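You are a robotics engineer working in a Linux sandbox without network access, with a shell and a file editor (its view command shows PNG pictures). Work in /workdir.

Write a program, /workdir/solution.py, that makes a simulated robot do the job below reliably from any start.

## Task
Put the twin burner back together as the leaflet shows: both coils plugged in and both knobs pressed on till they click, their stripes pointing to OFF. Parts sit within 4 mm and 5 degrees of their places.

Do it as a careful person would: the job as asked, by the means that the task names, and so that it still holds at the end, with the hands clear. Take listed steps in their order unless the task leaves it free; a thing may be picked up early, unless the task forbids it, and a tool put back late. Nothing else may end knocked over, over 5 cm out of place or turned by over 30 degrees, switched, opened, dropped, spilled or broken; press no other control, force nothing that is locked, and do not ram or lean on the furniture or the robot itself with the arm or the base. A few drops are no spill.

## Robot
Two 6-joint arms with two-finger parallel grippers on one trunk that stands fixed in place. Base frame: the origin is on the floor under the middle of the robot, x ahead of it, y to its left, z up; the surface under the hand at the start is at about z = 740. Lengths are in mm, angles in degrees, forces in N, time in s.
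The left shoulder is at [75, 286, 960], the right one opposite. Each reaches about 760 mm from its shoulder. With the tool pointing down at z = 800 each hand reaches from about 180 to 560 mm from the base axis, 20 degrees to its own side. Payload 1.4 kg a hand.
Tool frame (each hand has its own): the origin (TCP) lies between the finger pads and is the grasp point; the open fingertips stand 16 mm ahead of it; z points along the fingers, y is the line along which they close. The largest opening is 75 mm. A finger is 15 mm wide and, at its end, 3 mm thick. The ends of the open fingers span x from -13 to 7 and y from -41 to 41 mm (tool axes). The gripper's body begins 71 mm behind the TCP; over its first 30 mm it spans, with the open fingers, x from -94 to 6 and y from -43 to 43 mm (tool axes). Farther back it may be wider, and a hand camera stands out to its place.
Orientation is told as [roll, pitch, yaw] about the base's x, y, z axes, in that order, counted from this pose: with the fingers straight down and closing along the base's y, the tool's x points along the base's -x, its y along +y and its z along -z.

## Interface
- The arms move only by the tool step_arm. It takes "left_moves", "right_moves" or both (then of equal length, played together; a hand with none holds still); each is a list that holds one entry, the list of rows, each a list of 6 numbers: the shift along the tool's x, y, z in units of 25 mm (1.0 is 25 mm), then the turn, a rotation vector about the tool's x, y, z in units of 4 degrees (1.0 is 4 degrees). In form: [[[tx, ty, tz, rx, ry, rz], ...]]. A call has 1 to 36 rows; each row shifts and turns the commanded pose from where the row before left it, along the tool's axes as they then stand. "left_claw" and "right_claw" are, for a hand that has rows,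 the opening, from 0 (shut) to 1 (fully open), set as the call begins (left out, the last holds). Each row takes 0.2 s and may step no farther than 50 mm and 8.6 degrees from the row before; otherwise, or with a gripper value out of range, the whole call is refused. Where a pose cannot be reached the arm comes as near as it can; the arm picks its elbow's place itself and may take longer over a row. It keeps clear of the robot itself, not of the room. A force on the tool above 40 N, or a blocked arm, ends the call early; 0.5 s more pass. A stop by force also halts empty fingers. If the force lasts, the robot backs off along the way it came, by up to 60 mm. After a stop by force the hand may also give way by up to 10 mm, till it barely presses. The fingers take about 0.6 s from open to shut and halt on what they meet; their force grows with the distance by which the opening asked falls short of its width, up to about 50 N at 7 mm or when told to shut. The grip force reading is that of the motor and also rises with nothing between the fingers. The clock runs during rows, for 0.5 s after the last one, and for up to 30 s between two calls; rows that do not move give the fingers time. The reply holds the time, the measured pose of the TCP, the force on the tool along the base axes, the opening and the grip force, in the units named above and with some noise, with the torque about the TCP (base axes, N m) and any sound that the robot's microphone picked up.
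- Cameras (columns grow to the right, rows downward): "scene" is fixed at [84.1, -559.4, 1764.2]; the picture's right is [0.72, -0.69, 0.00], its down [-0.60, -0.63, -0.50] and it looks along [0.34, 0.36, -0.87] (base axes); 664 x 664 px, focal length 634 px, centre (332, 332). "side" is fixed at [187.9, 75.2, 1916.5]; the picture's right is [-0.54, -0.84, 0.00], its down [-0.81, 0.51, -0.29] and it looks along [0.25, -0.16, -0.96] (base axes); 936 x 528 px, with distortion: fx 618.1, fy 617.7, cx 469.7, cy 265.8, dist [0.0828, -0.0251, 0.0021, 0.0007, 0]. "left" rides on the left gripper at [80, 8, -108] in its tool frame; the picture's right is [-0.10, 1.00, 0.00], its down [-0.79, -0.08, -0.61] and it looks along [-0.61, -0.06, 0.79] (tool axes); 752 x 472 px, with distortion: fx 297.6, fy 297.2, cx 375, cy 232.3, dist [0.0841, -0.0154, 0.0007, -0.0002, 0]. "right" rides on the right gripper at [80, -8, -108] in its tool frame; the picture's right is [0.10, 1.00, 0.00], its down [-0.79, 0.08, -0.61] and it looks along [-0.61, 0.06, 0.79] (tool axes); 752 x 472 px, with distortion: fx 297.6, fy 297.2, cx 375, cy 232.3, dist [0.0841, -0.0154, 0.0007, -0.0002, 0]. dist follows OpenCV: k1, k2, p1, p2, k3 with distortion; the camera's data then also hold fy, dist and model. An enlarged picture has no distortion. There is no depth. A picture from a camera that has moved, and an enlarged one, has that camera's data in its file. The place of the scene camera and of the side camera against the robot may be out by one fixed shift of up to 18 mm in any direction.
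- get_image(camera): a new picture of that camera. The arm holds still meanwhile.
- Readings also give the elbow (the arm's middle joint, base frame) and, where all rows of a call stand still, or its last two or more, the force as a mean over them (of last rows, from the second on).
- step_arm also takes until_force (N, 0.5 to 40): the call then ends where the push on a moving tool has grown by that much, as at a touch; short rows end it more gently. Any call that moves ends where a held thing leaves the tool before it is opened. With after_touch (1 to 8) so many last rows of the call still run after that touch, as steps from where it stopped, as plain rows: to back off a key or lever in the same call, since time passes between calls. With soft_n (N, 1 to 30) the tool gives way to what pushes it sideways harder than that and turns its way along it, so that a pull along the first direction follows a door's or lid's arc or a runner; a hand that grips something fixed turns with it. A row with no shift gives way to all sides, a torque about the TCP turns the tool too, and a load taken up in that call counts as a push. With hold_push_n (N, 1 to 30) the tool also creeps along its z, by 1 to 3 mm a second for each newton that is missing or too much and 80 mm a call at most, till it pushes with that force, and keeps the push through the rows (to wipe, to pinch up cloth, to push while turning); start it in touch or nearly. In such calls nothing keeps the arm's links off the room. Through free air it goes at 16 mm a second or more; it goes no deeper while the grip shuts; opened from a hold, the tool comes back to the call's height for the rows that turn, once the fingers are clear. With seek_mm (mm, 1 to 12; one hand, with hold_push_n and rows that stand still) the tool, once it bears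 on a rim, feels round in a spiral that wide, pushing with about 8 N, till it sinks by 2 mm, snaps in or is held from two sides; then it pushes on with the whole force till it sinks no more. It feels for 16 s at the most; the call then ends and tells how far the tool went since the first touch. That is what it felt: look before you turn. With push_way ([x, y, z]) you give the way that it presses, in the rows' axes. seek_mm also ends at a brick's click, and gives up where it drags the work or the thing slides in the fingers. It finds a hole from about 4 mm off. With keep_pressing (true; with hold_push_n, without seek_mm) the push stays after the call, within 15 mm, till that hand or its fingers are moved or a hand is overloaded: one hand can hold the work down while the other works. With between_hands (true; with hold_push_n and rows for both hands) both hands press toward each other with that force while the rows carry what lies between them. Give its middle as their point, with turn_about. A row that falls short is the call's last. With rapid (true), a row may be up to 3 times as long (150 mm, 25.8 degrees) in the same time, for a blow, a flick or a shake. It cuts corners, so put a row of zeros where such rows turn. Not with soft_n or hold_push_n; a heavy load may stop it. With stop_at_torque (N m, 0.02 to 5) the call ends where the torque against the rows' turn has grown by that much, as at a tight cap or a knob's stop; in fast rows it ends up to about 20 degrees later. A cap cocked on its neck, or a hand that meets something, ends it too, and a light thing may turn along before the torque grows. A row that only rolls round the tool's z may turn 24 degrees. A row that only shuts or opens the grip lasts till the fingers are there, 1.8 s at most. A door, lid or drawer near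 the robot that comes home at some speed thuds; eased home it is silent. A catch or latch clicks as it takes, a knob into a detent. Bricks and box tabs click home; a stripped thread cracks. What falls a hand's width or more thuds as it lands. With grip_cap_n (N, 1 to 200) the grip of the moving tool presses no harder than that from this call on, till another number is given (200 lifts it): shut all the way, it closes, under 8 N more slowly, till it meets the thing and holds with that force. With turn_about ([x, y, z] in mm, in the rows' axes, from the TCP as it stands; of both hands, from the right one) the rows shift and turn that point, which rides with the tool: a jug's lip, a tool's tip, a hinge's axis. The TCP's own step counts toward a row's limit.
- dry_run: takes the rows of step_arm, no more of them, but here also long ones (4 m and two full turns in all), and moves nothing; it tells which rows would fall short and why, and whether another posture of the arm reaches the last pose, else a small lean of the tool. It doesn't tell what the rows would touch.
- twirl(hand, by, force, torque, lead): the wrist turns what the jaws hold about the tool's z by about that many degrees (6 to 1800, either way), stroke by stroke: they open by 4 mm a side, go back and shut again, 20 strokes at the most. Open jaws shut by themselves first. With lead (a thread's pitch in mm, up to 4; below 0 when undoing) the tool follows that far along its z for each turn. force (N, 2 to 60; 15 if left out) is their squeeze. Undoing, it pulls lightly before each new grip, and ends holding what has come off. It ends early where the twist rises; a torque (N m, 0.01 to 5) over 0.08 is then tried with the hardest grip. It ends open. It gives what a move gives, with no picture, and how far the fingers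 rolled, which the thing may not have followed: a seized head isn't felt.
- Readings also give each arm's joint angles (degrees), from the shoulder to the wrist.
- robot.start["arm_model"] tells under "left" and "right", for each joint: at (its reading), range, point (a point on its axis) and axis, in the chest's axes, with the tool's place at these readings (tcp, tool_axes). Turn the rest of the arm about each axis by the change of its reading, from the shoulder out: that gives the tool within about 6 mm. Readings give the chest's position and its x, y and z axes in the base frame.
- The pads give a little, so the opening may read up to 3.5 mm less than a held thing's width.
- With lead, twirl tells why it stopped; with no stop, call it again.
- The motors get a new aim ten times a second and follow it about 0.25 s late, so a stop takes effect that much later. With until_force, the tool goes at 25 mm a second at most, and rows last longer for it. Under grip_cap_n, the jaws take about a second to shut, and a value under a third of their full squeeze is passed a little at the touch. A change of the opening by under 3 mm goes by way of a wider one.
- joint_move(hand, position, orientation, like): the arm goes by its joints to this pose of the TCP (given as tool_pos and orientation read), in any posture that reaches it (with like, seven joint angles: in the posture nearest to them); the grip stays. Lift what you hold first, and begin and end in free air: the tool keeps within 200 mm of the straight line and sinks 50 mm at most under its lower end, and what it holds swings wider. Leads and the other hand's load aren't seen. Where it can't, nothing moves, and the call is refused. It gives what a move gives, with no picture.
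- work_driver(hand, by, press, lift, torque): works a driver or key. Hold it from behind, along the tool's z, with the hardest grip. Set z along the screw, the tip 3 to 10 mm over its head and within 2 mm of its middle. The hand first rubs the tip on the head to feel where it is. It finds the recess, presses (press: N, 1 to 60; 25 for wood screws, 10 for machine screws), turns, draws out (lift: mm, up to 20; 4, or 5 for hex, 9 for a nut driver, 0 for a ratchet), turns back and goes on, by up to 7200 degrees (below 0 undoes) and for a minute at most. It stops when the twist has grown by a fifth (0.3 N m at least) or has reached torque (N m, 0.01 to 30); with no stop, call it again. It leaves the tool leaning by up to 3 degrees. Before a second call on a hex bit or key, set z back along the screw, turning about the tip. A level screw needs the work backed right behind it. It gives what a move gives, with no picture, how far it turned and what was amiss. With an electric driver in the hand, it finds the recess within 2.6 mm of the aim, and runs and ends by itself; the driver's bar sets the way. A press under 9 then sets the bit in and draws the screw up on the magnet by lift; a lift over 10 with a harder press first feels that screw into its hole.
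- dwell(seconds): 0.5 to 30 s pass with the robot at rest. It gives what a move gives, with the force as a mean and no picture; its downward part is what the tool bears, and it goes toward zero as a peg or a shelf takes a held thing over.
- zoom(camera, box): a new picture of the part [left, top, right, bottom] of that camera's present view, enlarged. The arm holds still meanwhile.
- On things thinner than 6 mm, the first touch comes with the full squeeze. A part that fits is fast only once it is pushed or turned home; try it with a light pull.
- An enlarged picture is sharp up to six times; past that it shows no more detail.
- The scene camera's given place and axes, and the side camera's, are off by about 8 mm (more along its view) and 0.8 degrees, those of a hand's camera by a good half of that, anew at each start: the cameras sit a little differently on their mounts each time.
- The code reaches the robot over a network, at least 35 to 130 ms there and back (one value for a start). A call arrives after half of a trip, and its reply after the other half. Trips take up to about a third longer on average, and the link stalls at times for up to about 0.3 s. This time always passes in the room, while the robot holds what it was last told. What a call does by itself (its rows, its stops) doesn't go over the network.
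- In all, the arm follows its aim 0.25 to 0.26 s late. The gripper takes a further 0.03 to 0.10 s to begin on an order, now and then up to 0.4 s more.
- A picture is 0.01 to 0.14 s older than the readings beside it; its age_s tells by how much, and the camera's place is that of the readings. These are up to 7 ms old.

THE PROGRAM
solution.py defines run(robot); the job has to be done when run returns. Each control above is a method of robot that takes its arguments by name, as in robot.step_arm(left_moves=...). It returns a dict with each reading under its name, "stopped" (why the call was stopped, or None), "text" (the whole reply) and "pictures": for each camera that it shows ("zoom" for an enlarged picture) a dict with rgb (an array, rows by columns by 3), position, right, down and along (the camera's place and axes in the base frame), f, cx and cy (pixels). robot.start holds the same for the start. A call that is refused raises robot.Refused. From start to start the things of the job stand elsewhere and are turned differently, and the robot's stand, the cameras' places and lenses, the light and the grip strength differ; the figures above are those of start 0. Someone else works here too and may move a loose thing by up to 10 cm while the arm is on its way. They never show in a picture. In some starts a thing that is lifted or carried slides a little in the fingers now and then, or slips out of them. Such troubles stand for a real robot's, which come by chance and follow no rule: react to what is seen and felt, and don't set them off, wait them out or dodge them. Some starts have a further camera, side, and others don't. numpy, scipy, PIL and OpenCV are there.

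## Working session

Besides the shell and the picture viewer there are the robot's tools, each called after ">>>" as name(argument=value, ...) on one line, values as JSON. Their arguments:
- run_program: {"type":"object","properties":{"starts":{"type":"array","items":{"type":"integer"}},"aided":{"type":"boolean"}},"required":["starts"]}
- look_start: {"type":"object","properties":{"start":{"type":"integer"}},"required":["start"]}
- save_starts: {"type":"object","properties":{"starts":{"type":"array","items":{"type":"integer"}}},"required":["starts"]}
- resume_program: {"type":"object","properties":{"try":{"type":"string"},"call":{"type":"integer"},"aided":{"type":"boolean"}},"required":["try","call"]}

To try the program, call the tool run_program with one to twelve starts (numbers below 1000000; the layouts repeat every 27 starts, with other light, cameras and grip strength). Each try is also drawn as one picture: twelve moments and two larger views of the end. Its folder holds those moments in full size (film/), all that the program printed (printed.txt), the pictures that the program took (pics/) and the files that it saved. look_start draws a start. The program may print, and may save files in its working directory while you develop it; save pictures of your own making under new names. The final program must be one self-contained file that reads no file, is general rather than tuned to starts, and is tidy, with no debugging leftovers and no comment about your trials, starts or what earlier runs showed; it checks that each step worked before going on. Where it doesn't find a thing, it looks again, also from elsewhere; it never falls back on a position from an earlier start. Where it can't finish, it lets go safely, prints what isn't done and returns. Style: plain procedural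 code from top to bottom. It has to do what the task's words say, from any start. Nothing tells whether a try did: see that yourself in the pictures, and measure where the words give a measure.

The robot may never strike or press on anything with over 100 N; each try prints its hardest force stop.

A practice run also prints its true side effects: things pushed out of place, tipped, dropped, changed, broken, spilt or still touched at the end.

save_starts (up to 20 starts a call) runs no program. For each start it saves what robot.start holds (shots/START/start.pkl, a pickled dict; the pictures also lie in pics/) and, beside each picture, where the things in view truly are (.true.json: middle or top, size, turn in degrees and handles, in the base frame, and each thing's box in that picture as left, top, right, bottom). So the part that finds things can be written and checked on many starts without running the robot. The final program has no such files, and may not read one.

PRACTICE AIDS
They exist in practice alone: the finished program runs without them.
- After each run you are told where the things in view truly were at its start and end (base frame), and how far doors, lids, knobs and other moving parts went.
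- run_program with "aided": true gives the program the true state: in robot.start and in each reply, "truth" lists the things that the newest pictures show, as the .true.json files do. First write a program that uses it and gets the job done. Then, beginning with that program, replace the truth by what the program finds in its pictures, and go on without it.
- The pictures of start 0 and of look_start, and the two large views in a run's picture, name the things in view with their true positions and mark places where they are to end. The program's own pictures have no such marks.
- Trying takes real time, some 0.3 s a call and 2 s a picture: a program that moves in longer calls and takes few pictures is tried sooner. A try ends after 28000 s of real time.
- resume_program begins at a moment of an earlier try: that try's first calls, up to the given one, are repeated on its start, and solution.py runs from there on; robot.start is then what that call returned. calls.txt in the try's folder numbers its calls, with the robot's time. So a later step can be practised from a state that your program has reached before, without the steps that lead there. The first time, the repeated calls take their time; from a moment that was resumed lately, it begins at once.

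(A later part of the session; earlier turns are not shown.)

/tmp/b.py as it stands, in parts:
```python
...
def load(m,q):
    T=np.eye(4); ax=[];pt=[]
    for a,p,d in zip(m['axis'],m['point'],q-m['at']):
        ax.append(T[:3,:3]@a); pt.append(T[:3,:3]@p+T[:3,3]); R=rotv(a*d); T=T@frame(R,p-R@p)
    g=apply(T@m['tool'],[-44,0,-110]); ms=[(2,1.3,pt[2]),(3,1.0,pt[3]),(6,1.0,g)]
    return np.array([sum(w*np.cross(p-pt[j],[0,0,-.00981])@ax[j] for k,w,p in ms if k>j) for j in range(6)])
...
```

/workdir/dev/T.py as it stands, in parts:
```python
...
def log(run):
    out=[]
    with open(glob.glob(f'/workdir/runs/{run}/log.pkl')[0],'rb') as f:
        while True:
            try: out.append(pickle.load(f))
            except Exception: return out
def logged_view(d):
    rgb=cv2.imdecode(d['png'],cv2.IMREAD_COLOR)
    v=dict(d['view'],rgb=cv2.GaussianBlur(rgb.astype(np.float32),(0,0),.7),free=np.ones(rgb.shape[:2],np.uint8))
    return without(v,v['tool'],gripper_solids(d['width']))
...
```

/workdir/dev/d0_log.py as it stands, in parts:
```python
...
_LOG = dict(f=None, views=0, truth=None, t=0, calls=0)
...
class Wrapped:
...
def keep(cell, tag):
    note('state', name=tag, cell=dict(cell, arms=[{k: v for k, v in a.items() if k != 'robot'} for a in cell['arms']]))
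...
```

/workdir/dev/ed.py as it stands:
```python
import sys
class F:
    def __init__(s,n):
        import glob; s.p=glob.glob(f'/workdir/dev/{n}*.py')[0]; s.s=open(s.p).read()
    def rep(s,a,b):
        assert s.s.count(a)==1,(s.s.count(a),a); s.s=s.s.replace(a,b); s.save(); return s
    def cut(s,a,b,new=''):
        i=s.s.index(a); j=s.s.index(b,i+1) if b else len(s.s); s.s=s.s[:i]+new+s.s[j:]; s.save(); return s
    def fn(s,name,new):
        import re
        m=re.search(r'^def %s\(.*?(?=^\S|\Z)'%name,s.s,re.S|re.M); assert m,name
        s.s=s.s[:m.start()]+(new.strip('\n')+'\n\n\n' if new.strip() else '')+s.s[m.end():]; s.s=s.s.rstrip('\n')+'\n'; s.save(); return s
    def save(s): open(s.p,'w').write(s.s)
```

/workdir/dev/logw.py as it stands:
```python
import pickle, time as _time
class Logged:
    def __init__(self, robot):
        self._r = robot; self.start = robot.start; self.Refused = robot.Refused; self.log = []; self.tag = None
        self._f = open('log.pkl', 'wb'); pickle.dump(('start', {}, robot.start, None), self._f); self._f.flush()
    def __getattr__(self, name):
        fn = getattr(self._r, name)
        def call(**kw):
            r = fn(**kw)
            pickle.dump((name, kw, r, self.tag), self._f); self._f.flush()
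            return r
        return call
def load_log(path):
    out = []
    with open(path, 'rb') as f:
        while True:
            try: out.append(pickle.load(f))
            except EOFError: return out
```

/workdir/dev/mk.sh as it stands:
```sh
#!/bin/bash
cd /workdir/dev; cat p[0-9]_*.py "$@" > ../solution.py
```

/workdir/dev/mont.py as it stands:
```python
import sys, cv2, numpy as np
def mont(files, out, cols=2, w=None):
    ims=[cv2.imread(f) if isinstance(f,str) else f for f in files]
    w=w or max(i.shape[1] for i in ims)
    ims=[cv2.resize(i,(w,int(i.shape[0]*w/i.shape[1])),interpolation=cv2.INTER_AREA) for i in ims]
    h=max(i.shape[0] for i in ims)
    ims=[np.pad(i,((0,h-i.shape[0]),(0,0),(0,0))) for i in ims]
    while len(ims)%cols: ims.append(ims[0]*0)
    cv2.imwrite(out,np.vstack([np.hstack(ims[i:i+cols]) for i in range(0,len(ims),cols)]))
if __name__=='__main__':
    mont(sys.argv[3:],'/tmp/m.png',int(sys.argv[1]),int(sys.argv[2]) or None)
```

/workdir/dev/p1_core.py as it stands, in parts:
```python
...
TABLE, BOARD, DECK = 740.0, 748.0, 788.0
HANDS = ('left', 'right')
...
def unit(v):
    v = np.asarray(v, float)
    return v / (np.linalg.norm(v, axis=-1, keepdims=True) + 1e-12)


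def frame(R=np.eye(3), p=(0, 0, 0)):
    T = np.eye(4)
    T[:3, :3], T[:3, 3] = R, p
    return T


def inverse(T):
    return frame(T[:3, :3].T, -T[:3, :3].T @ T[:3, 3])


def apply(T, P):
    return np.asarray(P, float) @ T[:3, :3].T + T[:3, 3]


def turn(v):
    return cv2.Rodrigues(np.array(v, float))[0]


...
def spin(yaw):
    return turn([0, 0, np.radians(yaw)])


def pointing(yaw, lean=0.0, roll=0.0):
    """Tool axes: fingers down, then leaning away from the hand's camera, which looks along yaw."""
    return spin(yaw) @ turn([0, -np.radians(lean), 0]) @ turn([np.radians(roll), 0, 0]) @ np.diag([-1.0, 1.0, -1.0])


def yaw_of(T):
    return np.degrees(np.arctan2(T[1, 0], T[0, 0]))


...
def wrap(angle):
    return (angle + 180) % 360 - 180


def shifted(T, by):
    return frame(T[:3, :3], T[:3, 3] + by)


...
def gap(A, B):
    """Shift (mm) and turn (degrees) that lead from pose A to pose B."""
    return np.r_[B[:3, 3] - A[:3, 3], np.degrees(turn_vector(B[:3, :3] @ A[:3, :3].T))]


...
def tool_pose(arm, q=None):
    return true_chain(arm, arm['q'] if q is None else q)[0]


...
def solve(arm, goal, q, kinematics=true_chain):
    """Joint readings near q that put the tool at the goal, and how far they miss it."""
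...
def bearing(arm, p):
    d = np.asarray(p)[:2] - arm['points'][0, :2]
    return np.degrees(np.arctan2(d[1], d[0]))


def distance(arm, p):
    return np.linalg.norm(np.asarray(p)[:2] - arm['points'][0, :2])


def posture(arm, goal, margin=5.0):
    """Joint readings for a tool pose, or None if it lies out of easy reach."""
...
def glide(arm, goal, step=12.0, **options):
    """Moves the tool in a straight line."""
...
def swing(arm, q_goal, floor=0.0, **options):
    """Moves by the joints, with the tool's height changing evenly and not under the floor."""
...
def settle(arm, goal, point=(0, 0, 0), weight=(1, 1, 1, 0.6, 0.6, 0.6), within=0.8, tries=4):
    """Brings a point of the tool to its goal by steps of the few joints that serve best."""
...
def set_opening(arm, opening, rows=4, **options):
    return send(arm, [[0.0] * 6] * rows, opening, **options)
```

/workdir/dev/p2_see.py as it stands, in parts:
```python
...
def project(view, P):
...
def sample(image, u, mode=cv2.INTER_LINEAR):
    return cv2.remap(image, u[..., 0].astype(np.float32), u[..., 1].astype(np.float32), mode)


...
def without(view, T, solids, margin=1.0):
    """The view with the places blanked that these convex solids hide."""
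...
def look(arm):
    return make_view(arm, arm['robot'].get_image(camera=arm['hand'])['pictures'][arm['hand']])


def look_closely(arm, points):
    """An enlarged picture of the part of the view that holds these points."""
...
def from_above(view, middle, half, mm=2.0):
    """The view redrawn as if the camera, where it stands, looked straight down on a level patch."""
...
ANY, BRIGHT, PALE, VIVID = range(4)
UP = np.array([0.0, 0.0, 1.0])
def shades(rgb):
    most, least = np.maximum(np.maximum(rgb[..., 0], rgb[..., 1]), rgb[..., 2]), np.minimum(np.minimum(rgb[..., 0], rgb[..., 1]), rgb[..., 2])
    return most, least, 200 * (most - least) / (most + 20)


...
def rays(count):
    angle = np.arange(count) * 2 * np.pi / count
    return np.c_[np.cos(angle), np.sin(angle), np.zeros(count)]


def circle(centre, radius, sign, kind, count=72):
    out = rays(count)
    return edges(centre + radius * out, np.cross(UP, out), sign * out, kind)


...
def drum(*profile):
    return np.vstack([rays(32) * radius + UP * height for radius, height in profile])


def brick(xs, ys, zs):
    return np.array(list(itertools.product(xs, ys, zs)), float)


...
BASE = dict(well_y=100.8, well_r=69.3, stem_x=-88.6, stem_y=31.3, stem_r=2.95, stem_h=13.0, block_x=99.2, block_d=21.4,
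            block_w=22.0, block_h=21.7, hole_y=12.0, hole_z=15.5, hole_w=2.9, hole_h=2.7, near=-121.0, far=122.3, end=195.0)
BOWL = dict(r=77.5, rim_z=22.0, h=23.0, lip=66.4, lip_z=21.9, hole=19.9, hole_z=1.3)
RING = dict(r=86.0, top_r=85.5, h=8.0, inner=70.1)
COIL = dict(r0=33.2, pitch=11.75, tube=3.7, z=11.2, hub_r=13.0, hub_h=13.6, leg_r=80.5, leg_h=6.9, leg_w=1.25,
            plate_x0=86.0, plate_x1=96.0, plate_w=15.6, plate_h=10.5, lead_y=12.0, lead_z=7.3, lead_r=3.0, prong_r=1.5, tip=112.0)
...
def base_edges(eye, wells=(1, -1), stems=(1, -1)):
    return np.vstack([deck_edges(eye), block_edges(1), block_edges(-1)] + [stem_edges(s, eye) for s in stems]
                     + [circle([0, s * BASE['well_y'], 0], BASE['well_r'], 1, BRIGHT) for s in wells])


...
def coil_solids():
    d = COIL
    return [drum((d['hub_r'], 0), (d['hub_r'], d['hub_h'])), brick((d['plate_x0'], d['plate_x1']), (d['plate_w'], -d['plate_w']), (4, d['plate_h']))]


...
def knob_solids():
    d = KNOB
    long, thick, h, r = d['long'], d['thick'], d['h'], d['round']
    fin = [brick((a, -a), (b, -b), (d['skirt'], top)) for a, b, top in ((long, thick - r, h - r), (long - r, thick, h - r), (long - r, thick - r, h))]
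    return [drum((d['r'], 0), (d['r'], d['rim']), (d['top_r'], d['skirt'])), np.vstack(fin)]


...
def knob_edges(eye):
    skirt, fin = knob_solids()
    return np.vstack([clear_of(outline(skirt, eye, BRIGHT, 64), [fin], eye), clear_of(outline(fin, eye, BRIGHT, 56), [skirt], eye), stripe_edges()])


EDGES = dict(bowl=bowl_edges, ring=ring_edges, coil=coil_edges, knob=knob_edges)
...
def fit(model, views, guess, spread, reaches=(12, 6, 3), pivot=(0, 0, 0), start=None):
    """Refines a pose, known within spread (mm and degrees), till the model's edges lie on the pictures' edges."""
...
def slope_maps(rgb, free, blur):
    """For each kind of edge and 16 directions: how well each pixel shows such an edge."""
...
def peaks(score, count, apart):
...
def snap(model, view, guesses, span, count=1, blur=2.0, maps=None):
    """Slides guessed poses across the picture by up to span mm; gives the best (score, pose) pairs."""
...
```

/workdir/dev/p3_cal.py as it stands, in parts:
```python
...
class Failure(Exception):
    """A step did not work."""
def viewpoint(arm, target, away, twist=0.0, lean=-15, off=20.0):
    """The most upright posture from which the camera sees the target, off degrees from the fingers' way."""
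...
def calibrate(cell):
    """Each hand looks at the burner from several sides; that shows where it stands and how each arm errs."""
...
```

View /tmp/m.png

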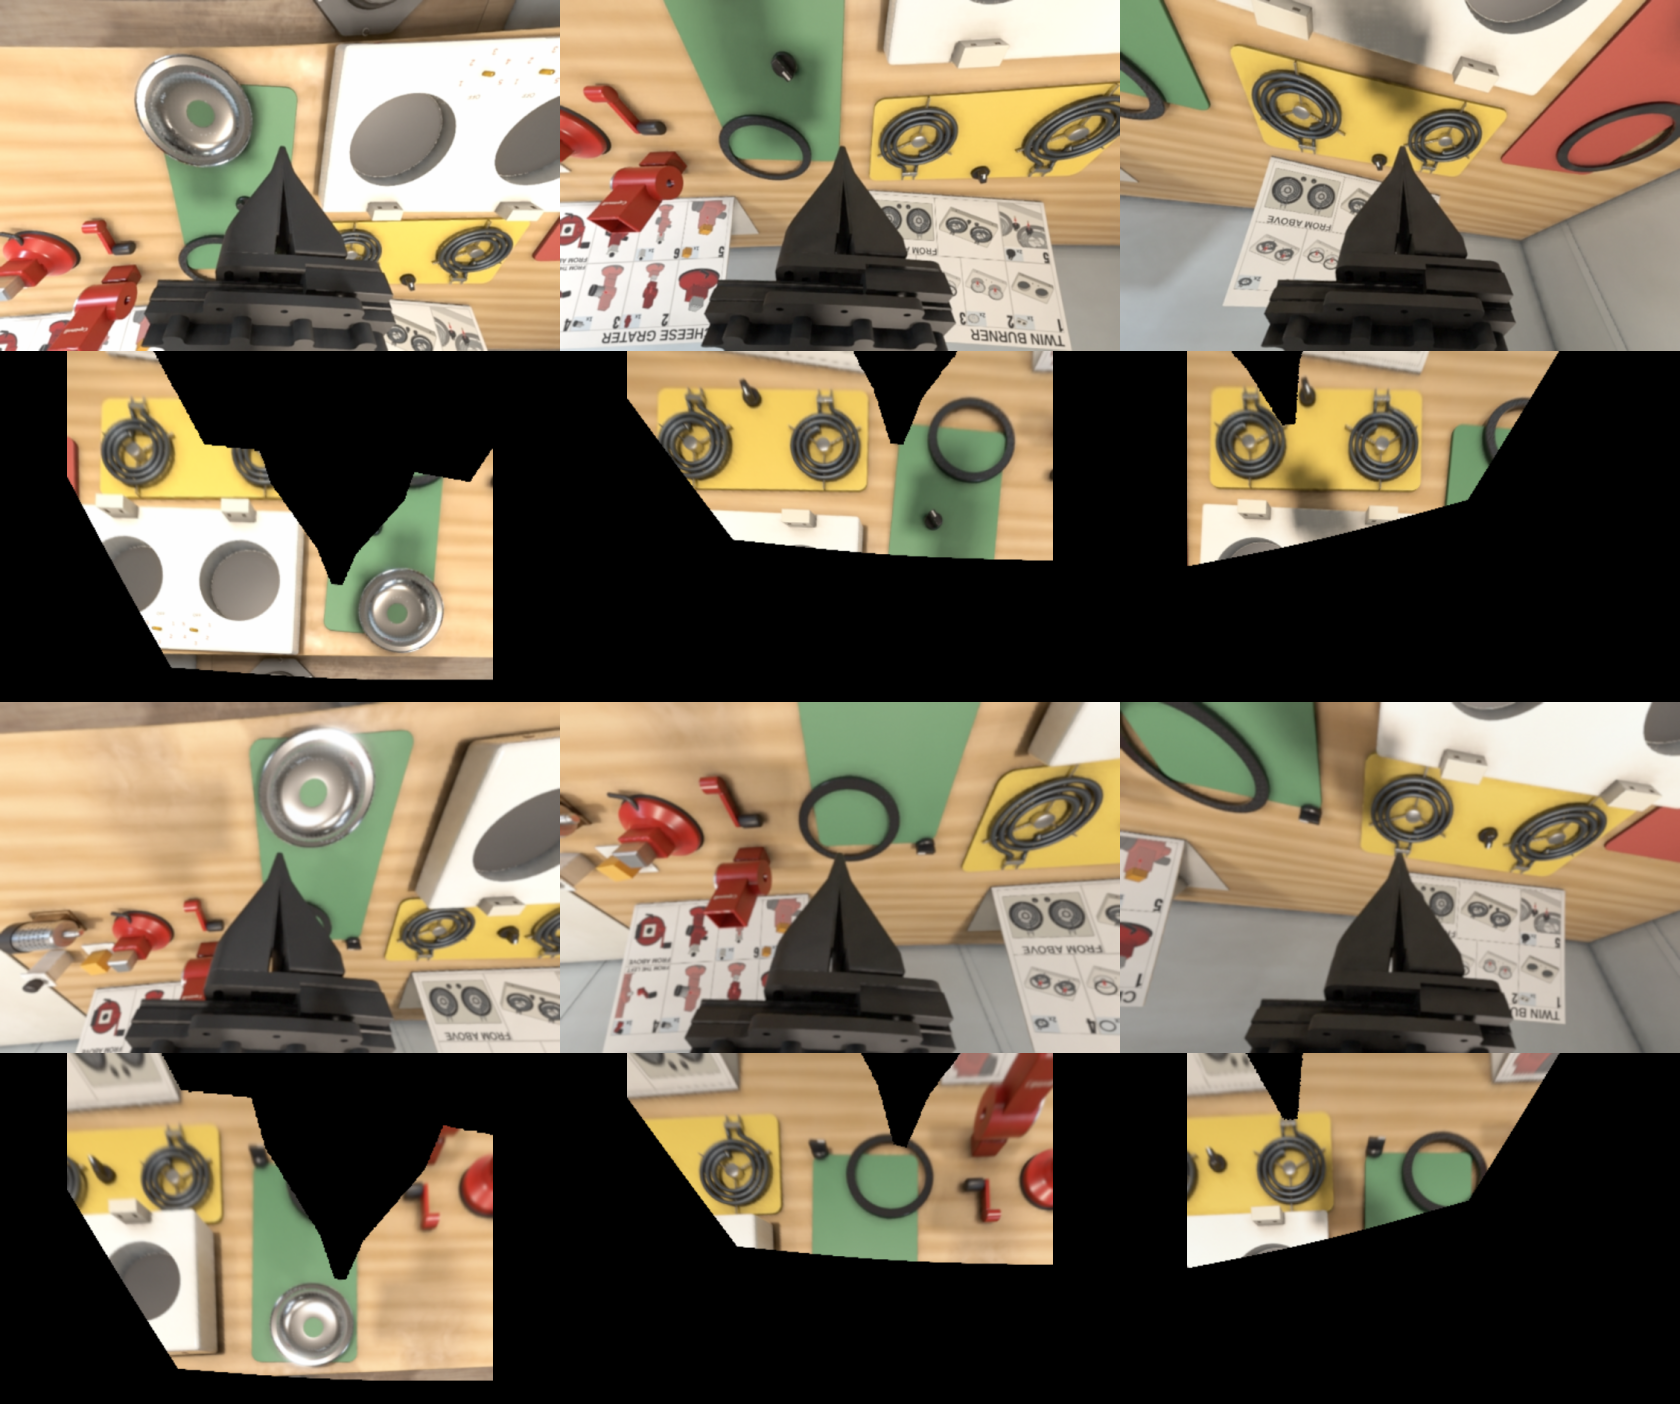

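```bash
cd /workdir; cat > dev/p4_find.py <<'E'


# ---------------------------------------------------------------- finding the loose parts

RADIUS = dict(bowl=78.0, ring=86.0, coil=75.0, knob=17.0)
LYING = dict(bowl=(15, 15, 6, 3, 3, 0.01), ring=(15, 15, 6, 3, 3, 0.01), coil=(15, 15, 5, 2, 2, 10), knob=(10, 10, 6, 12, 12, 20))


def large_parts(view, kind, middle=(450, 0), half=(380, 720), level=BOARD):
    """Bowls, rings or coils that lie within a patch of the table, as fits."""
    height = dict(bowl=BOWL['rim_z'], ring=RING['h'], coil=COIL['z'])[kind]
    circles = dict(bowl=[(BOWL['r'], 1)], ring=[(RING['top_r'], 1), (RING['inner'], -1)], coil=[(66, 1), (36, -1), (COIL['hub_r'], 1)])[kind]
    plan = from_above(view, np.r_[middle, level + height], half, 2.5)
    rough = lambda _: np.vstack([circle([0, 0, 0], radius, sign, VIVID, 48) for radius, sign in circles])
    found = []
    for score, T in snap(rough, plan, [frame(p=np.r_[middle, level + height])], max(half), 5, 2.0 if kind == 'coil' else 1.3):
        T = shifted(T, -height * UP)
        if score > 0.1 and kind == 'coil':
            near = from_above(view, T[:3, 3] + height * UP, (130, 130), 1.5)
            T = snap(coil_edges, near, [T @ frame(spin(yaw)) for yaw in range(0, 360, 10)], 14, blur=1.0)[0][1]
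        if score > 0.1:
            result = fit(EDGES[kind], [view], T, LYING[kind], (5, 3, 2))
            if result['share'] > 0.62 and result['count'] > 60 and all(np.linalg.norm(gap(result['pose'], other['pose'])[:2]) > 50 for other in found):
                found.append(result)
    return found


def dark_spots(view, middle=(450, 0), half=(380, 720), level=BOARD):
    """Places of dark patches that have about a knob's size."""
    plan = from_above(view, np.r_[middle, level + 8], half, 2.0)
    bright = shades(plan['rgb'])[0]
    around = cv2.morphologyEx(bright, cv2.MORPH_CLOSE, cv2.getStructuringElement(cv2.MORPH_ELLIPSE, (27, 27)))
    dark = ((bright < 0.6 * around) & (bright < 110) & (plan['free'] > 0)).astype(np.uint8)
    depth = cv2.distanceTransform(cv2.morphologyEx(dark, cv2.MORPH_CLOSE, np.ones((3, 3), np.uint8)), cv2.DIST_L2, 5) * 2.0
    spots = []
    for size, at in peaks(depth, 12, 14):
        place = np.r_[np.array(middle) - 2.0 * at[::-1], level]
        around_it = project(plan, place + 8 * UP + 32 * rays(24))
        clear = sample(dark, around_it[:, None], cv2.INTER_NEAREST).mean() < 0.35
        if 10.5 < size < 21 and clear:
            spots.append(place)
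    return spots


def knob_in(view, place, span=14):
    """The best fit of a knob near a place, at any turn."""
    guesses = [frame(spin(yaw), place) for yaw in range(0, 360, 15)]
    blur = 0.6 * view['f'][0] / np.linalg.norm(place - view['pose'][:3, 3])
    maps = slope_maps(view['rgb'], view['free'], max(blur, 1.0))
    ranked = sorted((snap(knob_edges, view, [T], span, maps=maps)[0] for T in guesses), key=lambda pair: -pair[0])
    reaches = np.maximum(np.array([5, 3, 1.5, 1]) * blur, 2)
    fits = [fit(knob_edges, [view], T, LYING['knob'], reaches, (0, 0, 10)) for _, T in ranked[:4]]
    return max(fits, key=lambda found: found['share'])
E
cat >> dev/T.py <<'E'
NAME=dict(coil='heating coil',knob='heat knob',ring='trim ring',bowl='drip bowl')
def true_poses(truth,kind,B=None):
    """true poses, carried into the frame in which the base stands at B"""
    G=np.eye(4)
    if B is not None:
        t=[t for t in truth if t['name']=='twin burner base'][0]; G=B@inverse(frame(spin(t['yaw']+90),[t['centre'][0],t['centre'][1],DECK])@frame(p=[1,0,0]))
    out=[]
    for t in truth:
        if t['name']==NAME[kind]:
            R=spin(t['yaw']+90*(kind in('coil','knob'))); out.append(G@frame(R,np.array(t['centre'])-R@[16*(kind=='coil'),0,dict(coil=7.5,knob=11,ring=4,bowl=11.5)[kind]]))
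    return out
E
cat > /tmp/k.py <<'E'
from T import *
for run in sorted(glob.glob('/workdir/runs/007_*')):
    L=log(run.split('/')[-1]); B=[d for t,d in L if t=='state'][0]['cell']['base']; truth=L[0][1]['start']['truth']
    V=[d for t,d in L if t=='view'][-6:]; o=[]; t0=time.time()
    for i,d in enumerate(V):
        v=logged_view(d); kind=('bowl','ring','coil')[i%3]; TP=true_poses(truth,kind,B); s=''
        for f in large_parts(v,kind):
            e=min((gap(T,f['pose']) for T in TP),key=lambda e:np.linalg.norm(e[:3])); s+='%s%.2f(%d,%d,%d%s)'%(kind[0],f['share'],*np.round(e[:3]),',y%d'%e[5] if kind=='coil' else '')
        K=true_poses(truth,'knob',B)
        for p in dark_spots(v):
            e=min(np.linalg.norm(p[:2]-T[:2,3]) for T in K); s+=' k%d'%e if e<30 else ' X(%d,%d)'%(p[0],p[1])
        o.append(s)
    print(run[-7:],' | '.join(o),'%.1fs'%(time.time()-t0))
E
dev/py /tmp/k.py
```

```text
_start0 b0.64(-6,10,-7) X(552,-78) X(770,-112) X(496,102) X(768,-42) X(592,2) | r0.77(0,5,-14) X(518,122) k29 X(794,-124) X(790,-54) |  X(522,-136) X(600,116) X(536,-190) X(590,44) X(568,-370) X(534,54) | b0.70(0,-2,-4) X(516,-628) X(282,-516) | r0.70(7,0,-11) X(556,-128) X(806,-46) X(526,-630) k14 k14 | c0.76(1,2,-5,y0)c0.70(0,-2,-5,y0) X(522,70) 7.6s
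_start1 b0.89(-8,7,-10) X(600,94) X(554,40) X(622,0) X(688,-54) X(222,392) | r0.67(-6,8,-12) X(566,60) X(704,-56) X(826,-194) X(508,388) |  X(568,-198) X(628,-162) X(628,-14) X(602,80) X(600,-160) X(830,-270) X(830,-640) | b0.77(-2,2,-5) X(616,-40) X(560,-684) X(562,12) X(564,-216) X(622,58) X(602,-188) X(318,-414) X(588,-42) X(554,-518) | r0.74(0,3,-9) X(652,-198) X(574,-222) X(568,-684) | c0.66(-1,2,-4,y0)c0.66(-2,-3,-3,y0) X(588,370) X(560,374) 7.4s
start10 b0.74(3,1,-3) X(576,18) X(550,-70) X(522,192) X(524,-22) X(520,220) X(420,482) k25 | r0.75(7,-4,-11) X(598,6) X(570,8) X(530,214) X(440,450) X(812,-10) |  X(536,-40) X(568,0) X(528,192) X(624,180) X(580,-96) X(552,156) | b0.83(-9,-4,-7) X(580,134) X(580,-20) X(536,-514) X(786,84) k28 X(574,70) X(522,-42) | r0.69(-5,-4,-10) X(550,-518) k21 X(794,86) |  X(534,-46) 7.7s
start11 b0.82(0,1,-2) X(534,2) X(800,-134) X(472,-28) X(792,-214) X(716,-66) X(710,-138) | r0.85(2,2,-12) X(782,-132) k19 X(812,246) X(830,22) X(744,16) | c0.69(0,2,-5,y0) X(794,-176) k14 X(504,-92) | b0.80(-5,-7,-7) X(522,94) X(758,126) X(476,-522) X(718,40) X(284,-414) |  X(766,132) X(770,-8) X(734,50) k28 X(488,-528) X(770,-86) |  X(556,-28) X(484,-68) X(582,-86) X(796,-124) 7.6s
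start16 b0.77(0,1,-6) X(554,2) X(760,-110) | r0.64(4,-5,-11) X(582,-8) X(774,-120) k15 X(536,154) | c0.70(1,-2,-7,y0)c0.67(1,-4,-6,y0) X(598,144) X(776,-110) | b0.69(-7,-10,-7) X(552,94) X(504,-524) X(610,10) k22 | r0.78(3,-3,-13) X(520,-520) X(640,24) X(764,-98) X(760,-170) | c0.78(4,0,-6,y0)c0.64(2,-5,-6,y0) X(618,-88) X(562,-18) k9 X(540,-106) 7.7s
start18  X(720,-100) X(684,-166) X(558,-68) X(496,-48) | r0.84(0,3,-16) X(478,76) X(760,-70) X(546,12) X(706,142) X(576,266) |  X(542,-152) X(478,56) X(788,-236) X(786,-320) | b0.81(-3,1,-1) X(486,-676) X(830,44) | r0.89(1,-2,-12) X(770,10) X(780,-136) k17 X(490,-678) | c0.75(2,-2,-10,y0)c0.86(2,-1,-8,y0) X(498,-172) k9 X(498,-6) X(798,-278) X(518,-260) 7.6s
start19 b0.96(-10,5,-5) X(830,-188) X(568,-106) X(518,72) X(558,-46) | r0.93(-2,7,-14) X(530,100) X(830,-192) X(644,314) X(640,286) | c0.63(-6,5,1,y50) X(528,-154) X(582,-122) X(616,108) X(780,-354) X(776,-278) X(540,102) | b0.90(-2,-2,-5) X(576,-4) X(566,-148) X(560,96) X(516,54) X(516,-174) X(564,-96) X(498,-646) | r0.79(3,1,-13) X(562,-236) k18 | c0.80(3,1,-6,y0)c0.69(4,0,-8,y0) X(546,-142) X(628,-204) X(558,26) X(618,-154) X(530,-168) 7.7s
_start4 b0.84(1,-3,-2) X(570,18) X(524,244) X(538,-68) X(516,-24) X(768,-132) | r0.76(5,-2,-12) X(590,10) X(560,10) X(830,248) |  X(830,-472) | b0.98(-11,1,-7) X(578,-12) X(768,-38) X(640,-190) X(802,234) X(240,-136) | r0.75(-5,-1,-12) X(544,-504) X(772,-40) k24 X(774,-114) |  7.7s
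_start6 b0.91(-6,1,-6) X(524,-76) X(830,-186) X(812,-106) X(732,-48) X(518,-2) |  X(830,-194) X(826,-116) X(484,82) X(758,-128) | c0.67(-1,0,-2,y39) X(488,-122) X(552,-96) X(546,144) k7 k5 | b0.83(-3,-2,-4) X(498,-604) X(746,-40) X(514,-208) X(830,18) | r0.97(3,0,-13) X(482,-164) X(502,-196) X(498,-122) X(506,-610) X(830,-60) X(648,-644) k17 k17 X(752,-40) | c0.71(-2,0,-2,y31) X(552,-108) X(556,-192) X(492,134) X(484,-142) X(578,-166) 7.9s
_start9 b0.85(1,4,-8) X(760,-162) X(372,314) X(750,-228) | r0.85(7,-1,-10) X(830,142) k16 k16 X(830,34) | c0.70(2,1,-6,y0) X(568,-92) X(778,-248) | b0.83(-6,2,-7) X(490,-598) X(830,154) k29 X(658,-38) | r0.78(2,3,-14) k17 X(502,-602) k17 |  X(532,96) X(590,-104) X(590,52) X(776,-234) 7.6s
```

```bash
cd /workdir; dev/py - <<'E'
from ed import F
f=F('p2')
f.rep('''    best = np.argsort(-strength, 1)[:, :3]
''','''    offset += (kind[:, None] == VIVID) * 0.6 * np.log((layers[0][:, 4:] + 20) / (layers[0][:, :-4] + 20))    # blur spreads the brighter side's colour
    best = np.argsort(-strength, 1)[:, :3]
''')
f.rep("hit = np.abs(offset - J @ step) < max(1.0, reach * 0.35)","hit = np.abs(offset - J @ step) < max(1.2, reach * 0.4)")
f=F('p3')
f.cut("        for away, twist, lean in","            if q is None or",'''        for x, y, z, yaw, lean in CALIBRATION_POSES:
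            middle = np.array([350, 0, DECK]) if base is None else base[:3, 3]
            place = middle + [x, y * arm['side'], z]
            postures = (posture(arm, frame(pointing(yaw * arm['side'], lean + more), place)) for more in range(0, 20, 4))
            q = next((q for q in postures if q is not None), None)
''').rep("(count >= 5 and knows_mount)","(count >= 6 and knows_mount)")
f.rep('''LOOSE = (30, 30, 30, 5, 5, 5)
''','''LOOSE = (30, 30, 30, 5, 5, 5)
CALIBRATION_POSES = [(-55, 60, 190, -25, 0), (-70, -20, 130, -5, -4), (60, 130, 140, -125, -4), (-60, 240, 150, -30, -4), (-70, 90, 125, -40, 25),
                     (170, 190, 130, -105, 0), (-10, 110, 160, -70, -4), (-50, 130, 180, 5, 0), (0, 200, 170, -85, 0)]
''')
E
cat > dev/p4_find.py <<'E'


# ---------------------------------------------------------------- finding the parts

RADIUS = dict(bowl=78.0, ring=86.0, coil=100.0, knob=17.0)
HEIGHT = dict(bowl=23.0, ring=8.0, coil=15.0, knob=22.0)
LYING = dict(bowl=(15, 15, 6, 3, 3, 0.01), ring=(15, 15, 6, 3, 3, 0.01), coil=(15, 15, 5, 2, 2, 10), knob=(10, 10, 6, 12, 12, 20))
LOOKOUTS = dict(bowl=[(290, 380), (540, 380), (580, 90), (330, 120)], ring=[(540, 380), (290, 380), (580, 90), (330, 120)],
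                coil=[(580, 110), (540, 380), (330, 120), (290, 380)], knob=[(600, 20), (540, 330), (330, 330), (330, 120), (560, 150)])


def surround(kind, pose, margin):
    return apply(pose, drum((RADIUS[kind] + margin, 0), (RADIUS[kind] + margin, HEIGHT[kind])))


def base_solids():
    return [brick((BASE['near'], BASE['far']), (-BASE['end'], BASE['end']), (TABLE - DECK, 0))] + [
        brick((BASE['block_x'], BASE['far']), side * BASE['well_y'] + np.array([-1, 1]) * BASE['block_w'], (0, BASE['block_h'])) for side in (1, -1)]


def round_spots(view, kind, middle, half, level=BOARD):
    """Places on a patch of the table that look like a bowl, a ring or a coil."""
    height = dict(bowl=BOWL['rim_z'], ring=RING['h'], coil=COIL['z'])[kind]
    circles = dict(bowl=[(BOWL['r'], 1)], ring=[(RING['top_r'], 1), (RING['inner'], -1)], coil=[(66, 1), (36, -1), (COIL['hub_r'], 1)])[kind]
    plan = from_above(view, np.r_[middle, level + height], half, 2.5)
    rough = lambda _: np.vstack([circle([0, 0, 0], radius, sign, VIVID, 48) for radius, sign in circles])
    found = snap(rough, plan, [frame(p=np.r_[middle, level + height])], max(half), 3, 2.0 if kind == 'coil' else 1.3, apart=20)
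    return [T[:3, 3] - height * UP for score, T in found if score > dict(bowl=0.2, ring=0.2, coil=0.12)[kind]]


def dark_spots(view, middle, half, level=BOARD):
    """Places of dark patches of about a knob's size on coloured ground."""
    plan = from_above(view, np.r_[middle, level + 4], half, 2.0)
    bright, _, vivid = shades(plan['rgb'])
    around = cv2.morphologyEx(bright, cv2.MORPH_CLOSE, cv2.getStructuringElement(cv2.MORPH_ELLIPSE, (27, 27)))
    dark = ((bright < 0.62 * around) & (bright < 120) & (plan['free'] > 0)).astype(np.uint8)
    dark = cv2.morphologyEx(cv2.morphologyEx(dark, cv2.MORPH_CLOSE, np.ones((3, 3), np.uint8)), cv2.MORPH_OPEN, np.ones((4, 4), np.uint8))
    count, labels, stats, _ = cv2.connectedComponentsWithStats(dark)
    spots = []
    for k in np.flatnonzero((stats[:, 4] > 100) & (stats[:, 4] < 900) & (stats[:, 2:4].max(1) < 50)):
        P = np.array(middle) - 2.0 * (np.argwhere(labels == k) - np.array(dark.shape) / 2)
        away = np.linalg.norm(P - view['pose'][:2, 3], axis=1)
        place = np.r_[P[away < away.min() + 34].mean(0), level]
        ground = sample(vivid, project(plan, place + 4 * UP + 30 * rays(24))[:, None])
        if np.percentile(ground, 70) > 40:
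            spots.append((np.percentile(bright[labels == k] / around[labels == k], 30), place))
    return [place for _, place in sorted(spots, key=lambda pair: pair[0])]


def measure(view, kind, guess, spread, shade=VIVID, span=0, turns=(0,)):
    """Fits a part near a guessed pose, after sliding it by up to span mm and trying it at several turns."""
    model = lambda eye: EDGES[kind](eye, shade)
    pixels = view['f'][0] / np.linalg.norm(guess[:3, 3] - view['pose'][:3, 3])
    starts = [guess]
    if span:
        maps = slope_maps(view['rgb'], view['free'], np.clip((0.6 if kind == 'knob' else 1.0) * pixels, 1, 5))
        tried = [snap(model, view, [guess @ frame(spin(yaw))], span, maps=maps)[0] for yaw in turns]
        starts = [T for _, T in sorted(tried, key=lambda pair: -pair[0])[:3]]
    reaches = np.clip(np.array([3, 2, 1, 0.5]) * pixels, [5, 4, 3, 2], [30, 16, 8, 4])
    return max((fit(model, [view], T, spread, reaches, UP * HEIGHT[kind] / 2) for T in starts), key=lambda found: found['share'])


def is_good(found, kind):
    return found['share'] > dict(bowl=0.55, ring=0.55, coil=0.5, knob=0.62)[kind] and found['count'] > 45


def table_view(cell, view):
    return without(view, cell['base'], base_solids())


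def identify(cell, arm, kind, place):
    """Looks closely at a place; gives the pose of the part that lies there, or None."""
    guess = frame(p=place)
    view = table_view(cell, look_closely(arm, surround(kind, guess, 18)))
    turns = dict(coil=range(0, 360, 8), knob=range(0, 360, 15)).get(kind, (0,))
    found = measure(view, kind, guess, LYING[kind], span=16, turns=turns)
    return found['pose'] if is_good(found, kind) else None


def parts_in_view(cell, arm, kind):
    """Yields the loose parts of a kind that this hand sees, the nearest first."""
    view = table_view(cell, look(arm))
    patch = (470, 0), (340, 700)
    spots = dark_spots(view, *patch) if kind == 'knob' else round_spots(view, kind, *patch)
    cell['clutter'] = dark_spots(view, *patch)
    for place in sorted(spots[:4], key=lambda place: distance(arm, place)):
        pose = identify(cell, arm, kind, place)
        if pose is not None:
            yield pose


def search(cell, first, kind):
    """Yields loose parts of a kind, looking from one place after the other with one hand, then the other."""
    for x, y in LOOKOUTS[kind]:
        for arm in sorted(cell['arms'], key=lambda arm: arm is not first):
            q = viewpoint(arm, [x, y * arm['side'] + 0.7 * cell['base'][1, 3], BOARD], 350)
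            if q is not None:
                take_turn(cell, arm)
                travel(arm, q, opening=0, still=3)
                yield from parts_in_view(cell, arm, kind)
E
cat > dev/p5_hand.py <<'E'


# ---------------------------------------------------------------- picking up and putting down

CLEAR = DECK + 36      # whatever travels keeps above this height
OPENING = dict(bowl=32, ring=36, coil=42, knob=34, skirt=52)
GRIPPED = dict(bowl=(6, 20), ring=(11, 20), coil=(21, 30), knob=(7, 16), skirt=(27, 38))


def take_turn(cell, arm):
    """Moves the other arm out of this one's way."""
    for other in cell['arms']:
        if other is not arm and np.linalg.norm(tool_pose(other)[:2, 3] - parking(other)[:2, 3]) > 40:
            travel(other, posture(other, parking(other)), still=0)


def travel(arm, q, hangs=20.0, **options):
    """Goes to a posture over everything on the table; hangs tells how far the fingers or their load reach under the TCP."""
    now, goal, floor = tool_pose(arm), tool_pose(arm, q), CLEAR + hangs
    if now[2, 3] < floor - 5:
        checked(glide(arm, raised(arm, now, floor), step=20, still=0))
    if goal[2, 3] < floor - 5:
        checked(swing(arm, solve(arm, raised(arm, goal, floor), q)[0], floor, **dict(options, still=0)))
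        return checked(glide(arm, goal, step=16, **options))
    return checked(swing(arm, q, floor, **options))


def raised(arm, T, height):
    """The pose lifted to a height, and drawn in as far as the arm's reach asks."""
    inward = -unit(np.r_[T[:2, 3] - arm['points'][0, :2], 0])
    poses = [shifted(T, UP * (height - T[2, 3]) + inward * by) for by in (0, 10, 20, 35, 50)]
    return next((T for T in poses if posture(arm, T, 3) is not None), poses[-1])


def checked(reply):
    if reply['stopped']:
        raise Failure('a move was cut short: %s' % reply['stopped'])
    return reply


def grip_pose(yaw, lean, place, pad, lowest):
    """The tool with the point pad (mm along the fingertips' edge) over the place and no part of them under lowest."""
    R = pointing(yaw, lean)
    T = frame(R, np.array(place) - R @ [pad, 0, 16])
    return shifted(T, UP * max(0, lowest - apply(T, [[4, 0, 16], [-9, 0, 16]])[:, 2].min()))


def grips(arm, kind, pose, style):
    """Ways to hold a part, as tool poses in its frame, the best first."""
    ahead, options = wrap(bearing(arm, pose[:3, 3]) - yaw_of(pose)), []
    if kind in ('bowl', 'ring'):
        radius, height = dict(bowl=(71.0, 17.0), ring=(78.0, 3.0))[kind]
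        for angle, hand, lean in itertools.product(range(0, 360, 15), (90, -90), (0, 12, 24)):
            place = spin(angle) @ [radius, 0, height]
            options.append((lean + 0.08 * abs(wrap(angle + hand - ahead)), grip_pose(angle + hand, lean, place, -2.5, height - lean / 12)))
    elif kind == 'coil':
        for yaw, lean in itertools.product((0, -10, 10, -20, 20, 60, -60, 50, -50, 120, -120, 180), range(16, 47, 3)):
            options.append((lean + 0.3 * abs(yaw), grip_pose(yaw, lean, [0, 0, 5.5], -4.5, 2.2)))
    elif style == 'knob':
        for yaw, lean in itertools.product((0, 180), range(0, 31, 5)):
            options.append((lean + 0.05 * yaw, grip_pose(yaw, lean, [0, 0, 10.5], -2.5, 10.5)))
    else:
        for twist, lean in itertools.product((0, -15, 15, -30, 30, -60, 60, -90, 90), range(0, 58, 3)):
            options.append((lean + 0.1 * abs(twist), grip_pose(ahead + twist, lean, [0, 0, 2], -2.5 + lean / 9, 2)))
    return [T for _, T in sorted(options, key=lambda pair: pair[0])]


def keeps_clear(cell, T):
    """Whether the camera and the gripper's body stay off the burner and the table."""
    body = np.vstack([brick((8, -90), (-60, 60), (-58, -100)), brick((72, 102), (-24, 24), (-102, -135)), brick((8, 8), (-30, 30), (-30, -30))])
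    P = apply(inverse(cell['base']) @ T, body)
    over = (P[:, 0] > BASE['near'] - 12) & (P[:, 0] < BASE['far'] + 12) & (np.abs(P[:, 1]) < BASE['end'] + 12)
    floor = np.where(over, np.where(np.abs(np.abs(P[:, 1]) - BASE['well_y']) < 90, 27, 6), BOARD - DECK + 4)
    return bool(np.all(P[:, 2] > floor))


def can_work_at(cell, arm, T, above=30):
    return keeps_clear(cell, T) and posture(arm, T) is not None and posture(arm, shifted(T, above * UP), 2) is not None


def choose_grip(cell, arm, kind, pose, style, seats):
    """The best grip that serves both where the part lies and on one of the seats, with that seat."""
    for grip in grips(arm, kind, pose, style):
        T = pose @ grip
        crowded = kind in ('bowl', 'ring') and any(np.linalg.norm(T[:2, 3] - spot[:2]) < 55 for spot in cell['clutter'])
        if not crowded and can_work_at(cell, arm, T):
            seat = next((seat for seat in seats(grip) if can_work_at(cell, arm, seat @ grip, 45)), None)
            if seat is not None:
                return grip, seat
    return None


def pick(cell, arm, kind, pose, grip, style):
    """Closes in on a loose part, looking at it at each stage, and lifts it. Gives its pose in the tool's frame."""
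    take_turn(cell, arm)
    spread = np.array(LYING[kind])
    for stage, above in enumerate((45, 14, 0)):
        goal = pose @ grip
        if stage == 0:
            travel(arm, posture(arm, raised(arm, goal, goal[2, 3] + above), 2), opening=OPENING[style])
        else:
            checked(glide(arm, shifted(goal, above * UP), step=8 if above else 4))
        if above == 0:
            settle(arm, goal, (0, 0, 14), (0.7, 0.7, 1, 0.3, 0.3, 0.3), 1.1, 3)
        view = table_view(cell, look_closely(arm, surround(kind, pose, (14, 6, 6)[stage])))
        found = measure(view, kind, pose, spread * (1, 0.3, 0.2)[stage], span=(14, 0, 0)[stage])
        if not is_good(found, kind):
            raise Failure('the %s is not where it was seen' % kind)
        pose = found['pose']
    held = inverse(tool_pose(arm)) @ pose
    set_opening(arm, 0, 5)
    checked(glide(arm, shifted(tool_pose(arm), 14 * UP), step=5))
    if not GRIPPED[style][0] < arm['width'] < GRIPPED[style][1]:
        raise Failure('the fingers missed the %s' % kind)
    return held_pose(arm, kind, held, look_closely(arm, surround(kind, tool_pose(arm) @ held, 8)), VIVID, 2.5)


def held_pose(arm, kind, held, view, shade, doubt=1.0):
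    """Measures anew how the part sits in the fingers."""
    spread = np.array([1.5, 1.5, 1.5, 2, 2, 0.01 if kind in ('bowl', 'ring') else 2]) * doubt
    found = measure(view, kind, view['tool'] @ held, spread, shade)
    return inverse(view['tool']) @ found['pose'] if is_good(found, kind) else held


def track_base(cell, views, spread=(2.5, 2.5, 1.5, 0.3, 0.3, 0.6)):
    wells = [side for side in (1, -1) if ('bowl', side) not in cell['done']]
    stems = [side for side in (1, -1) if ('knob', side) not in cell['done']]
    found = fit(lambda eye: base_edges(eye, wells, stems), views, cell['base'], spread, (8, 5, 3, 2))
    if found['share'] > 0.4 and found['count'] > 20:
        cell['base'] = found['pose']
    return found


def hull_of(kind):
    return dict(bowl=[drum((45, 0), (78, 20), (78, 23))], ring=[], coil=[drum((70, 7), (70, 15))] + coil_solids(), knob=knob_solids())[kind]


def bring(cell, arm, kind, held, seat, stops):
    """Brings the held part to its seat (in the burner's frame) by way of these offsets, looking at each."""
    for stage, offset in enumerate(stops):
        goal = cell['base'] @ shifted(seat, offset) @ inverse(held)
        if stage == 0:
            travel(arm, posture(arm, goal, 2), hangs=goal[2, 3] - (goal @ held)[2, 3])
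        else:
            checked(glide(arm, goal, step=6))
        view = look(arm)
        held = held_pose(arm, kind, held, view, ANY)
        track_base(cell, [without(view, view['tool'] @ held, hull_of(kind), 2)])
    return held


def let_go(arm, opening, rise=35):
    set_opening(arm, opening, 4)
    checked(glide(arm, raised(arm, tool_pose(arm), tool_pose(arm)[2, 3] + rise), step=8, still=1))
E
cat > dev/p6_job.py <<'E'


# ---------------------------------------------------------------- the job

SEAT_HEIGHT = dict(bowl=-20.5, ring=0.0, coil=8.0, knob=1.0)


def seat_of(kind, side):
    """Where a part belongs, in the burner's frame."""
    x, y = (BASE['stem_x'], BASE['stem_y']) if kind == 'knob' else (0, BASE['well_y'])
    return frame(p=[x, side * y, SEAT_HEIGHT[kind]])


def seats_for(cell, arm, kind, side):
    seat = cell['base'] @ seat_of(kind, side)
    if kind in ('coil', 'knob'):
        return lambda grip: [seat]
    yaws = [arm['side'] * yaw for yaw in (-15, -40, 10, -65, 35, -90)]
    return lambda grip: [seat @ frame(spin(yaw - 180 - yaw_of(grip))) for yaw in yaws]


def fetch(cell, kind, side):
    """Finds a loose part and picks it up so that it can go to its seat. Gives the arm, the hold and the seat."""
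    first = cell['arms'][side < 0]
    for pose in search(cell, first, kind):
        for arm in sorted(cell['arms'], key=lambda arm: distance(arm, pose[:3, 3])):
            choice = choose_grip(cell, arm, kind, pose, kind, seats_for(cell, arm, kind, side))
            if choice is not None:
                return arm, pick(cell, arm, kind, pose, choice[0], kind), inverse(cell['base']) @ choice[1]
    raise Failure('no %s was found within reach' % kind)


def lay(cell, kind, side):
    arm, held, seat = fetch(cell, kind, side)
    drop = dict(bowl=5.0, ring=1.0)[kind]
    held = bring(cell, arm, kind, held, seat, [UP * (drop + dict(bowl=35, ring=30)[kind]), UP * (drop + 9)])
    goal = cell['base'] @ shifted(seat, UP * drop) @ inverse(held)
    settle(arm, shifted(goal, 7 * UP), held[:3, 3], (1, 1, 0.3, 1, 1, 0.1), 1.2, 2)
    checked(glide(arm, goal, step=3, free=False))
    look(arm)
    let_go(arm, arm['width'] + 12)
    cell['done'].add((kind, side))
    look(arm)
E
cat > dev/e5.py <<'E'
def run(robot):
    robot = Wrapped(robot)
    cell = dict(arms=[make_arm(robot, h) for h in HANDS], done=set(), clutter=[])
    calibrate(cell); keep(cell, 'cal')
    for kind in ('bowl', 'ring'):
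        for side in (1, -1):
            try: lay(cell, kind, side)
            except Failure as e:
                print(kind, side, e); return
            keep(cell, kind + str(side))
    print('calls', _LOG['calls'])
E
dev/py - <<'E'
from ed import F
f=F('p3')
f.fn('park','''def parking(arm):
    return frame(pointing(20 * arm['side']), [290, 420 * arm['side'], 960])


def park(arm):
    swing(arm, posture(arm, parking(arm)), still=0)
''')
f=F('p2')
f.rep("def knob_edges(eye):","def knob_edges(eye, _=None):")
f.rep("count=1, blur=2.0, maps=None):","count=1, blur=2.0, maps=None, apart=10):").rep("count, 4 * blur)","count, apart)")
E
cat > /tmp/k.py <<'E'
from T import *
class R: pass
r=R(); r.start=pickle.load(open('/workdir/shots/0/start.pkl','rb'))
for arm in (make_arm(r,h) for h in HANDS):
  for B in ([307,-90,788],[364,60,788],[364,-96,788],[307,60,788]):
    o=[]
    for x,y,z,yaw,lean in CALIBRATION_POSES:
        o.append(next((lean+m for m in range(0,20,4) if posture(arm,frame(pointing(yaw*arm['side'],lean+m),np.add(B,[x,y*arm['side'],z]))) is not None),None))
    print(o)
for run in sorted(glob.glob('/workdir/runs/007_*'))[:6]:
    L=log(run.split('/')[-1]); B=[d for t,d in L if t=='state'][0]['cell']['base']; truth=L[0][1]['start']['truth']
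    V=[d for t,d in L if t=='view'][-6:]; o=[]; t0=time.time()
    for i,d in enumerate(V):
        v=table_view(dict(base=B),logged_view(d)); kind=('bowl','ring','coil')[i%3]; TP=true_poses(truth,kind,B); s=''
        for p in round_spots(v,kind,(470,0),(340,700)):
            e=min(np.linalg.norm(p[:2]-T[:2,3]) for T in TP); s+=' %s%d'%(kind[0],e)
        K=true_poses(truth,'knob',B)
        for p in dark_spots(v,(470,0),(340,700)):
            e=min(np.linalg.norm(p[:2]-T[:2,3]) for T in K); s+=' k%d'%e if e<30 else ' X'
        o.append(s)
    print(run[-7:],' |'.join(o),'%.1fs'%(time.time()-t0))
E
dev/py /tmp/k.py; dev/mk.sh d0_log.py e5.py
```

```text
[4, 0, -4, -4, 25, 0, -4, 0, 0]
[0, -4, -4, -4, 25, 0, -4, 0, 0]
[8, 12, -4, -4, 25, None, 4, 0, 0]
[0, -4, -4, -4, 25, 0, -4, 0, 0]
[0, -4, -4, -4, 25, 0, -4, 0, 0]
[4, 4, -4, -4, 25, None, 0, 0, 0]
[0, -4, -4, -4, 25, 0, -4, 0, 0]
[0, -4, -4, -4, 25, 0, -4, 0, 0]
_start0  b10 b342 b260 X | r9 X X X | c12 c5 c54 k12 k8 X | b1 b279 b389 k20 X X X | r9 k13 k16 X X X X | c2 c5 c47 k8 k4 2.0s
_start1  b17 b311 X X X | r15 X X | c23 c11 c218 k22 X | b5 b357 X X X | r14 k17 k8 X X | c5 c6 c49 k11 2.0s
start10  b4 b227 b379 k20 X | r10 k4 X | c7 c3 c110 k8 k19 X | b12 X X X X X X | r13 k21 X X X X | c10 c18 c48 k14 k17 2.0s
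start11  b0 b263 b416 k23 | r3 k15 X | c2 c50 c85 X | b10 b210 X X X | r11 k26 X X X X X X X | c8 c19 c162 k15 k17 X 1.9s
start16  b2 b351 k27 X | r8 k10 X | c3 c7 c206 k10 | b14 b238 X X X k23 X X | r2 X X X X X X X | c2 c11 c44 k9 X 1.9s
start18  b16 b223 b259 X X X X | r10 X X X X | c5 c15 c80 k15 k11 X X | b3 b214 b309 k27 X X X X X | r4 k16 k19 X X X | c3 c81 c91 2.0s/workdir/dev/p4_find.py:46: RuntimeWarning: invalid value encountered in divide
  spots.append((np.percentile(bright[labels == k] / around[labels == k], 30), place))
```

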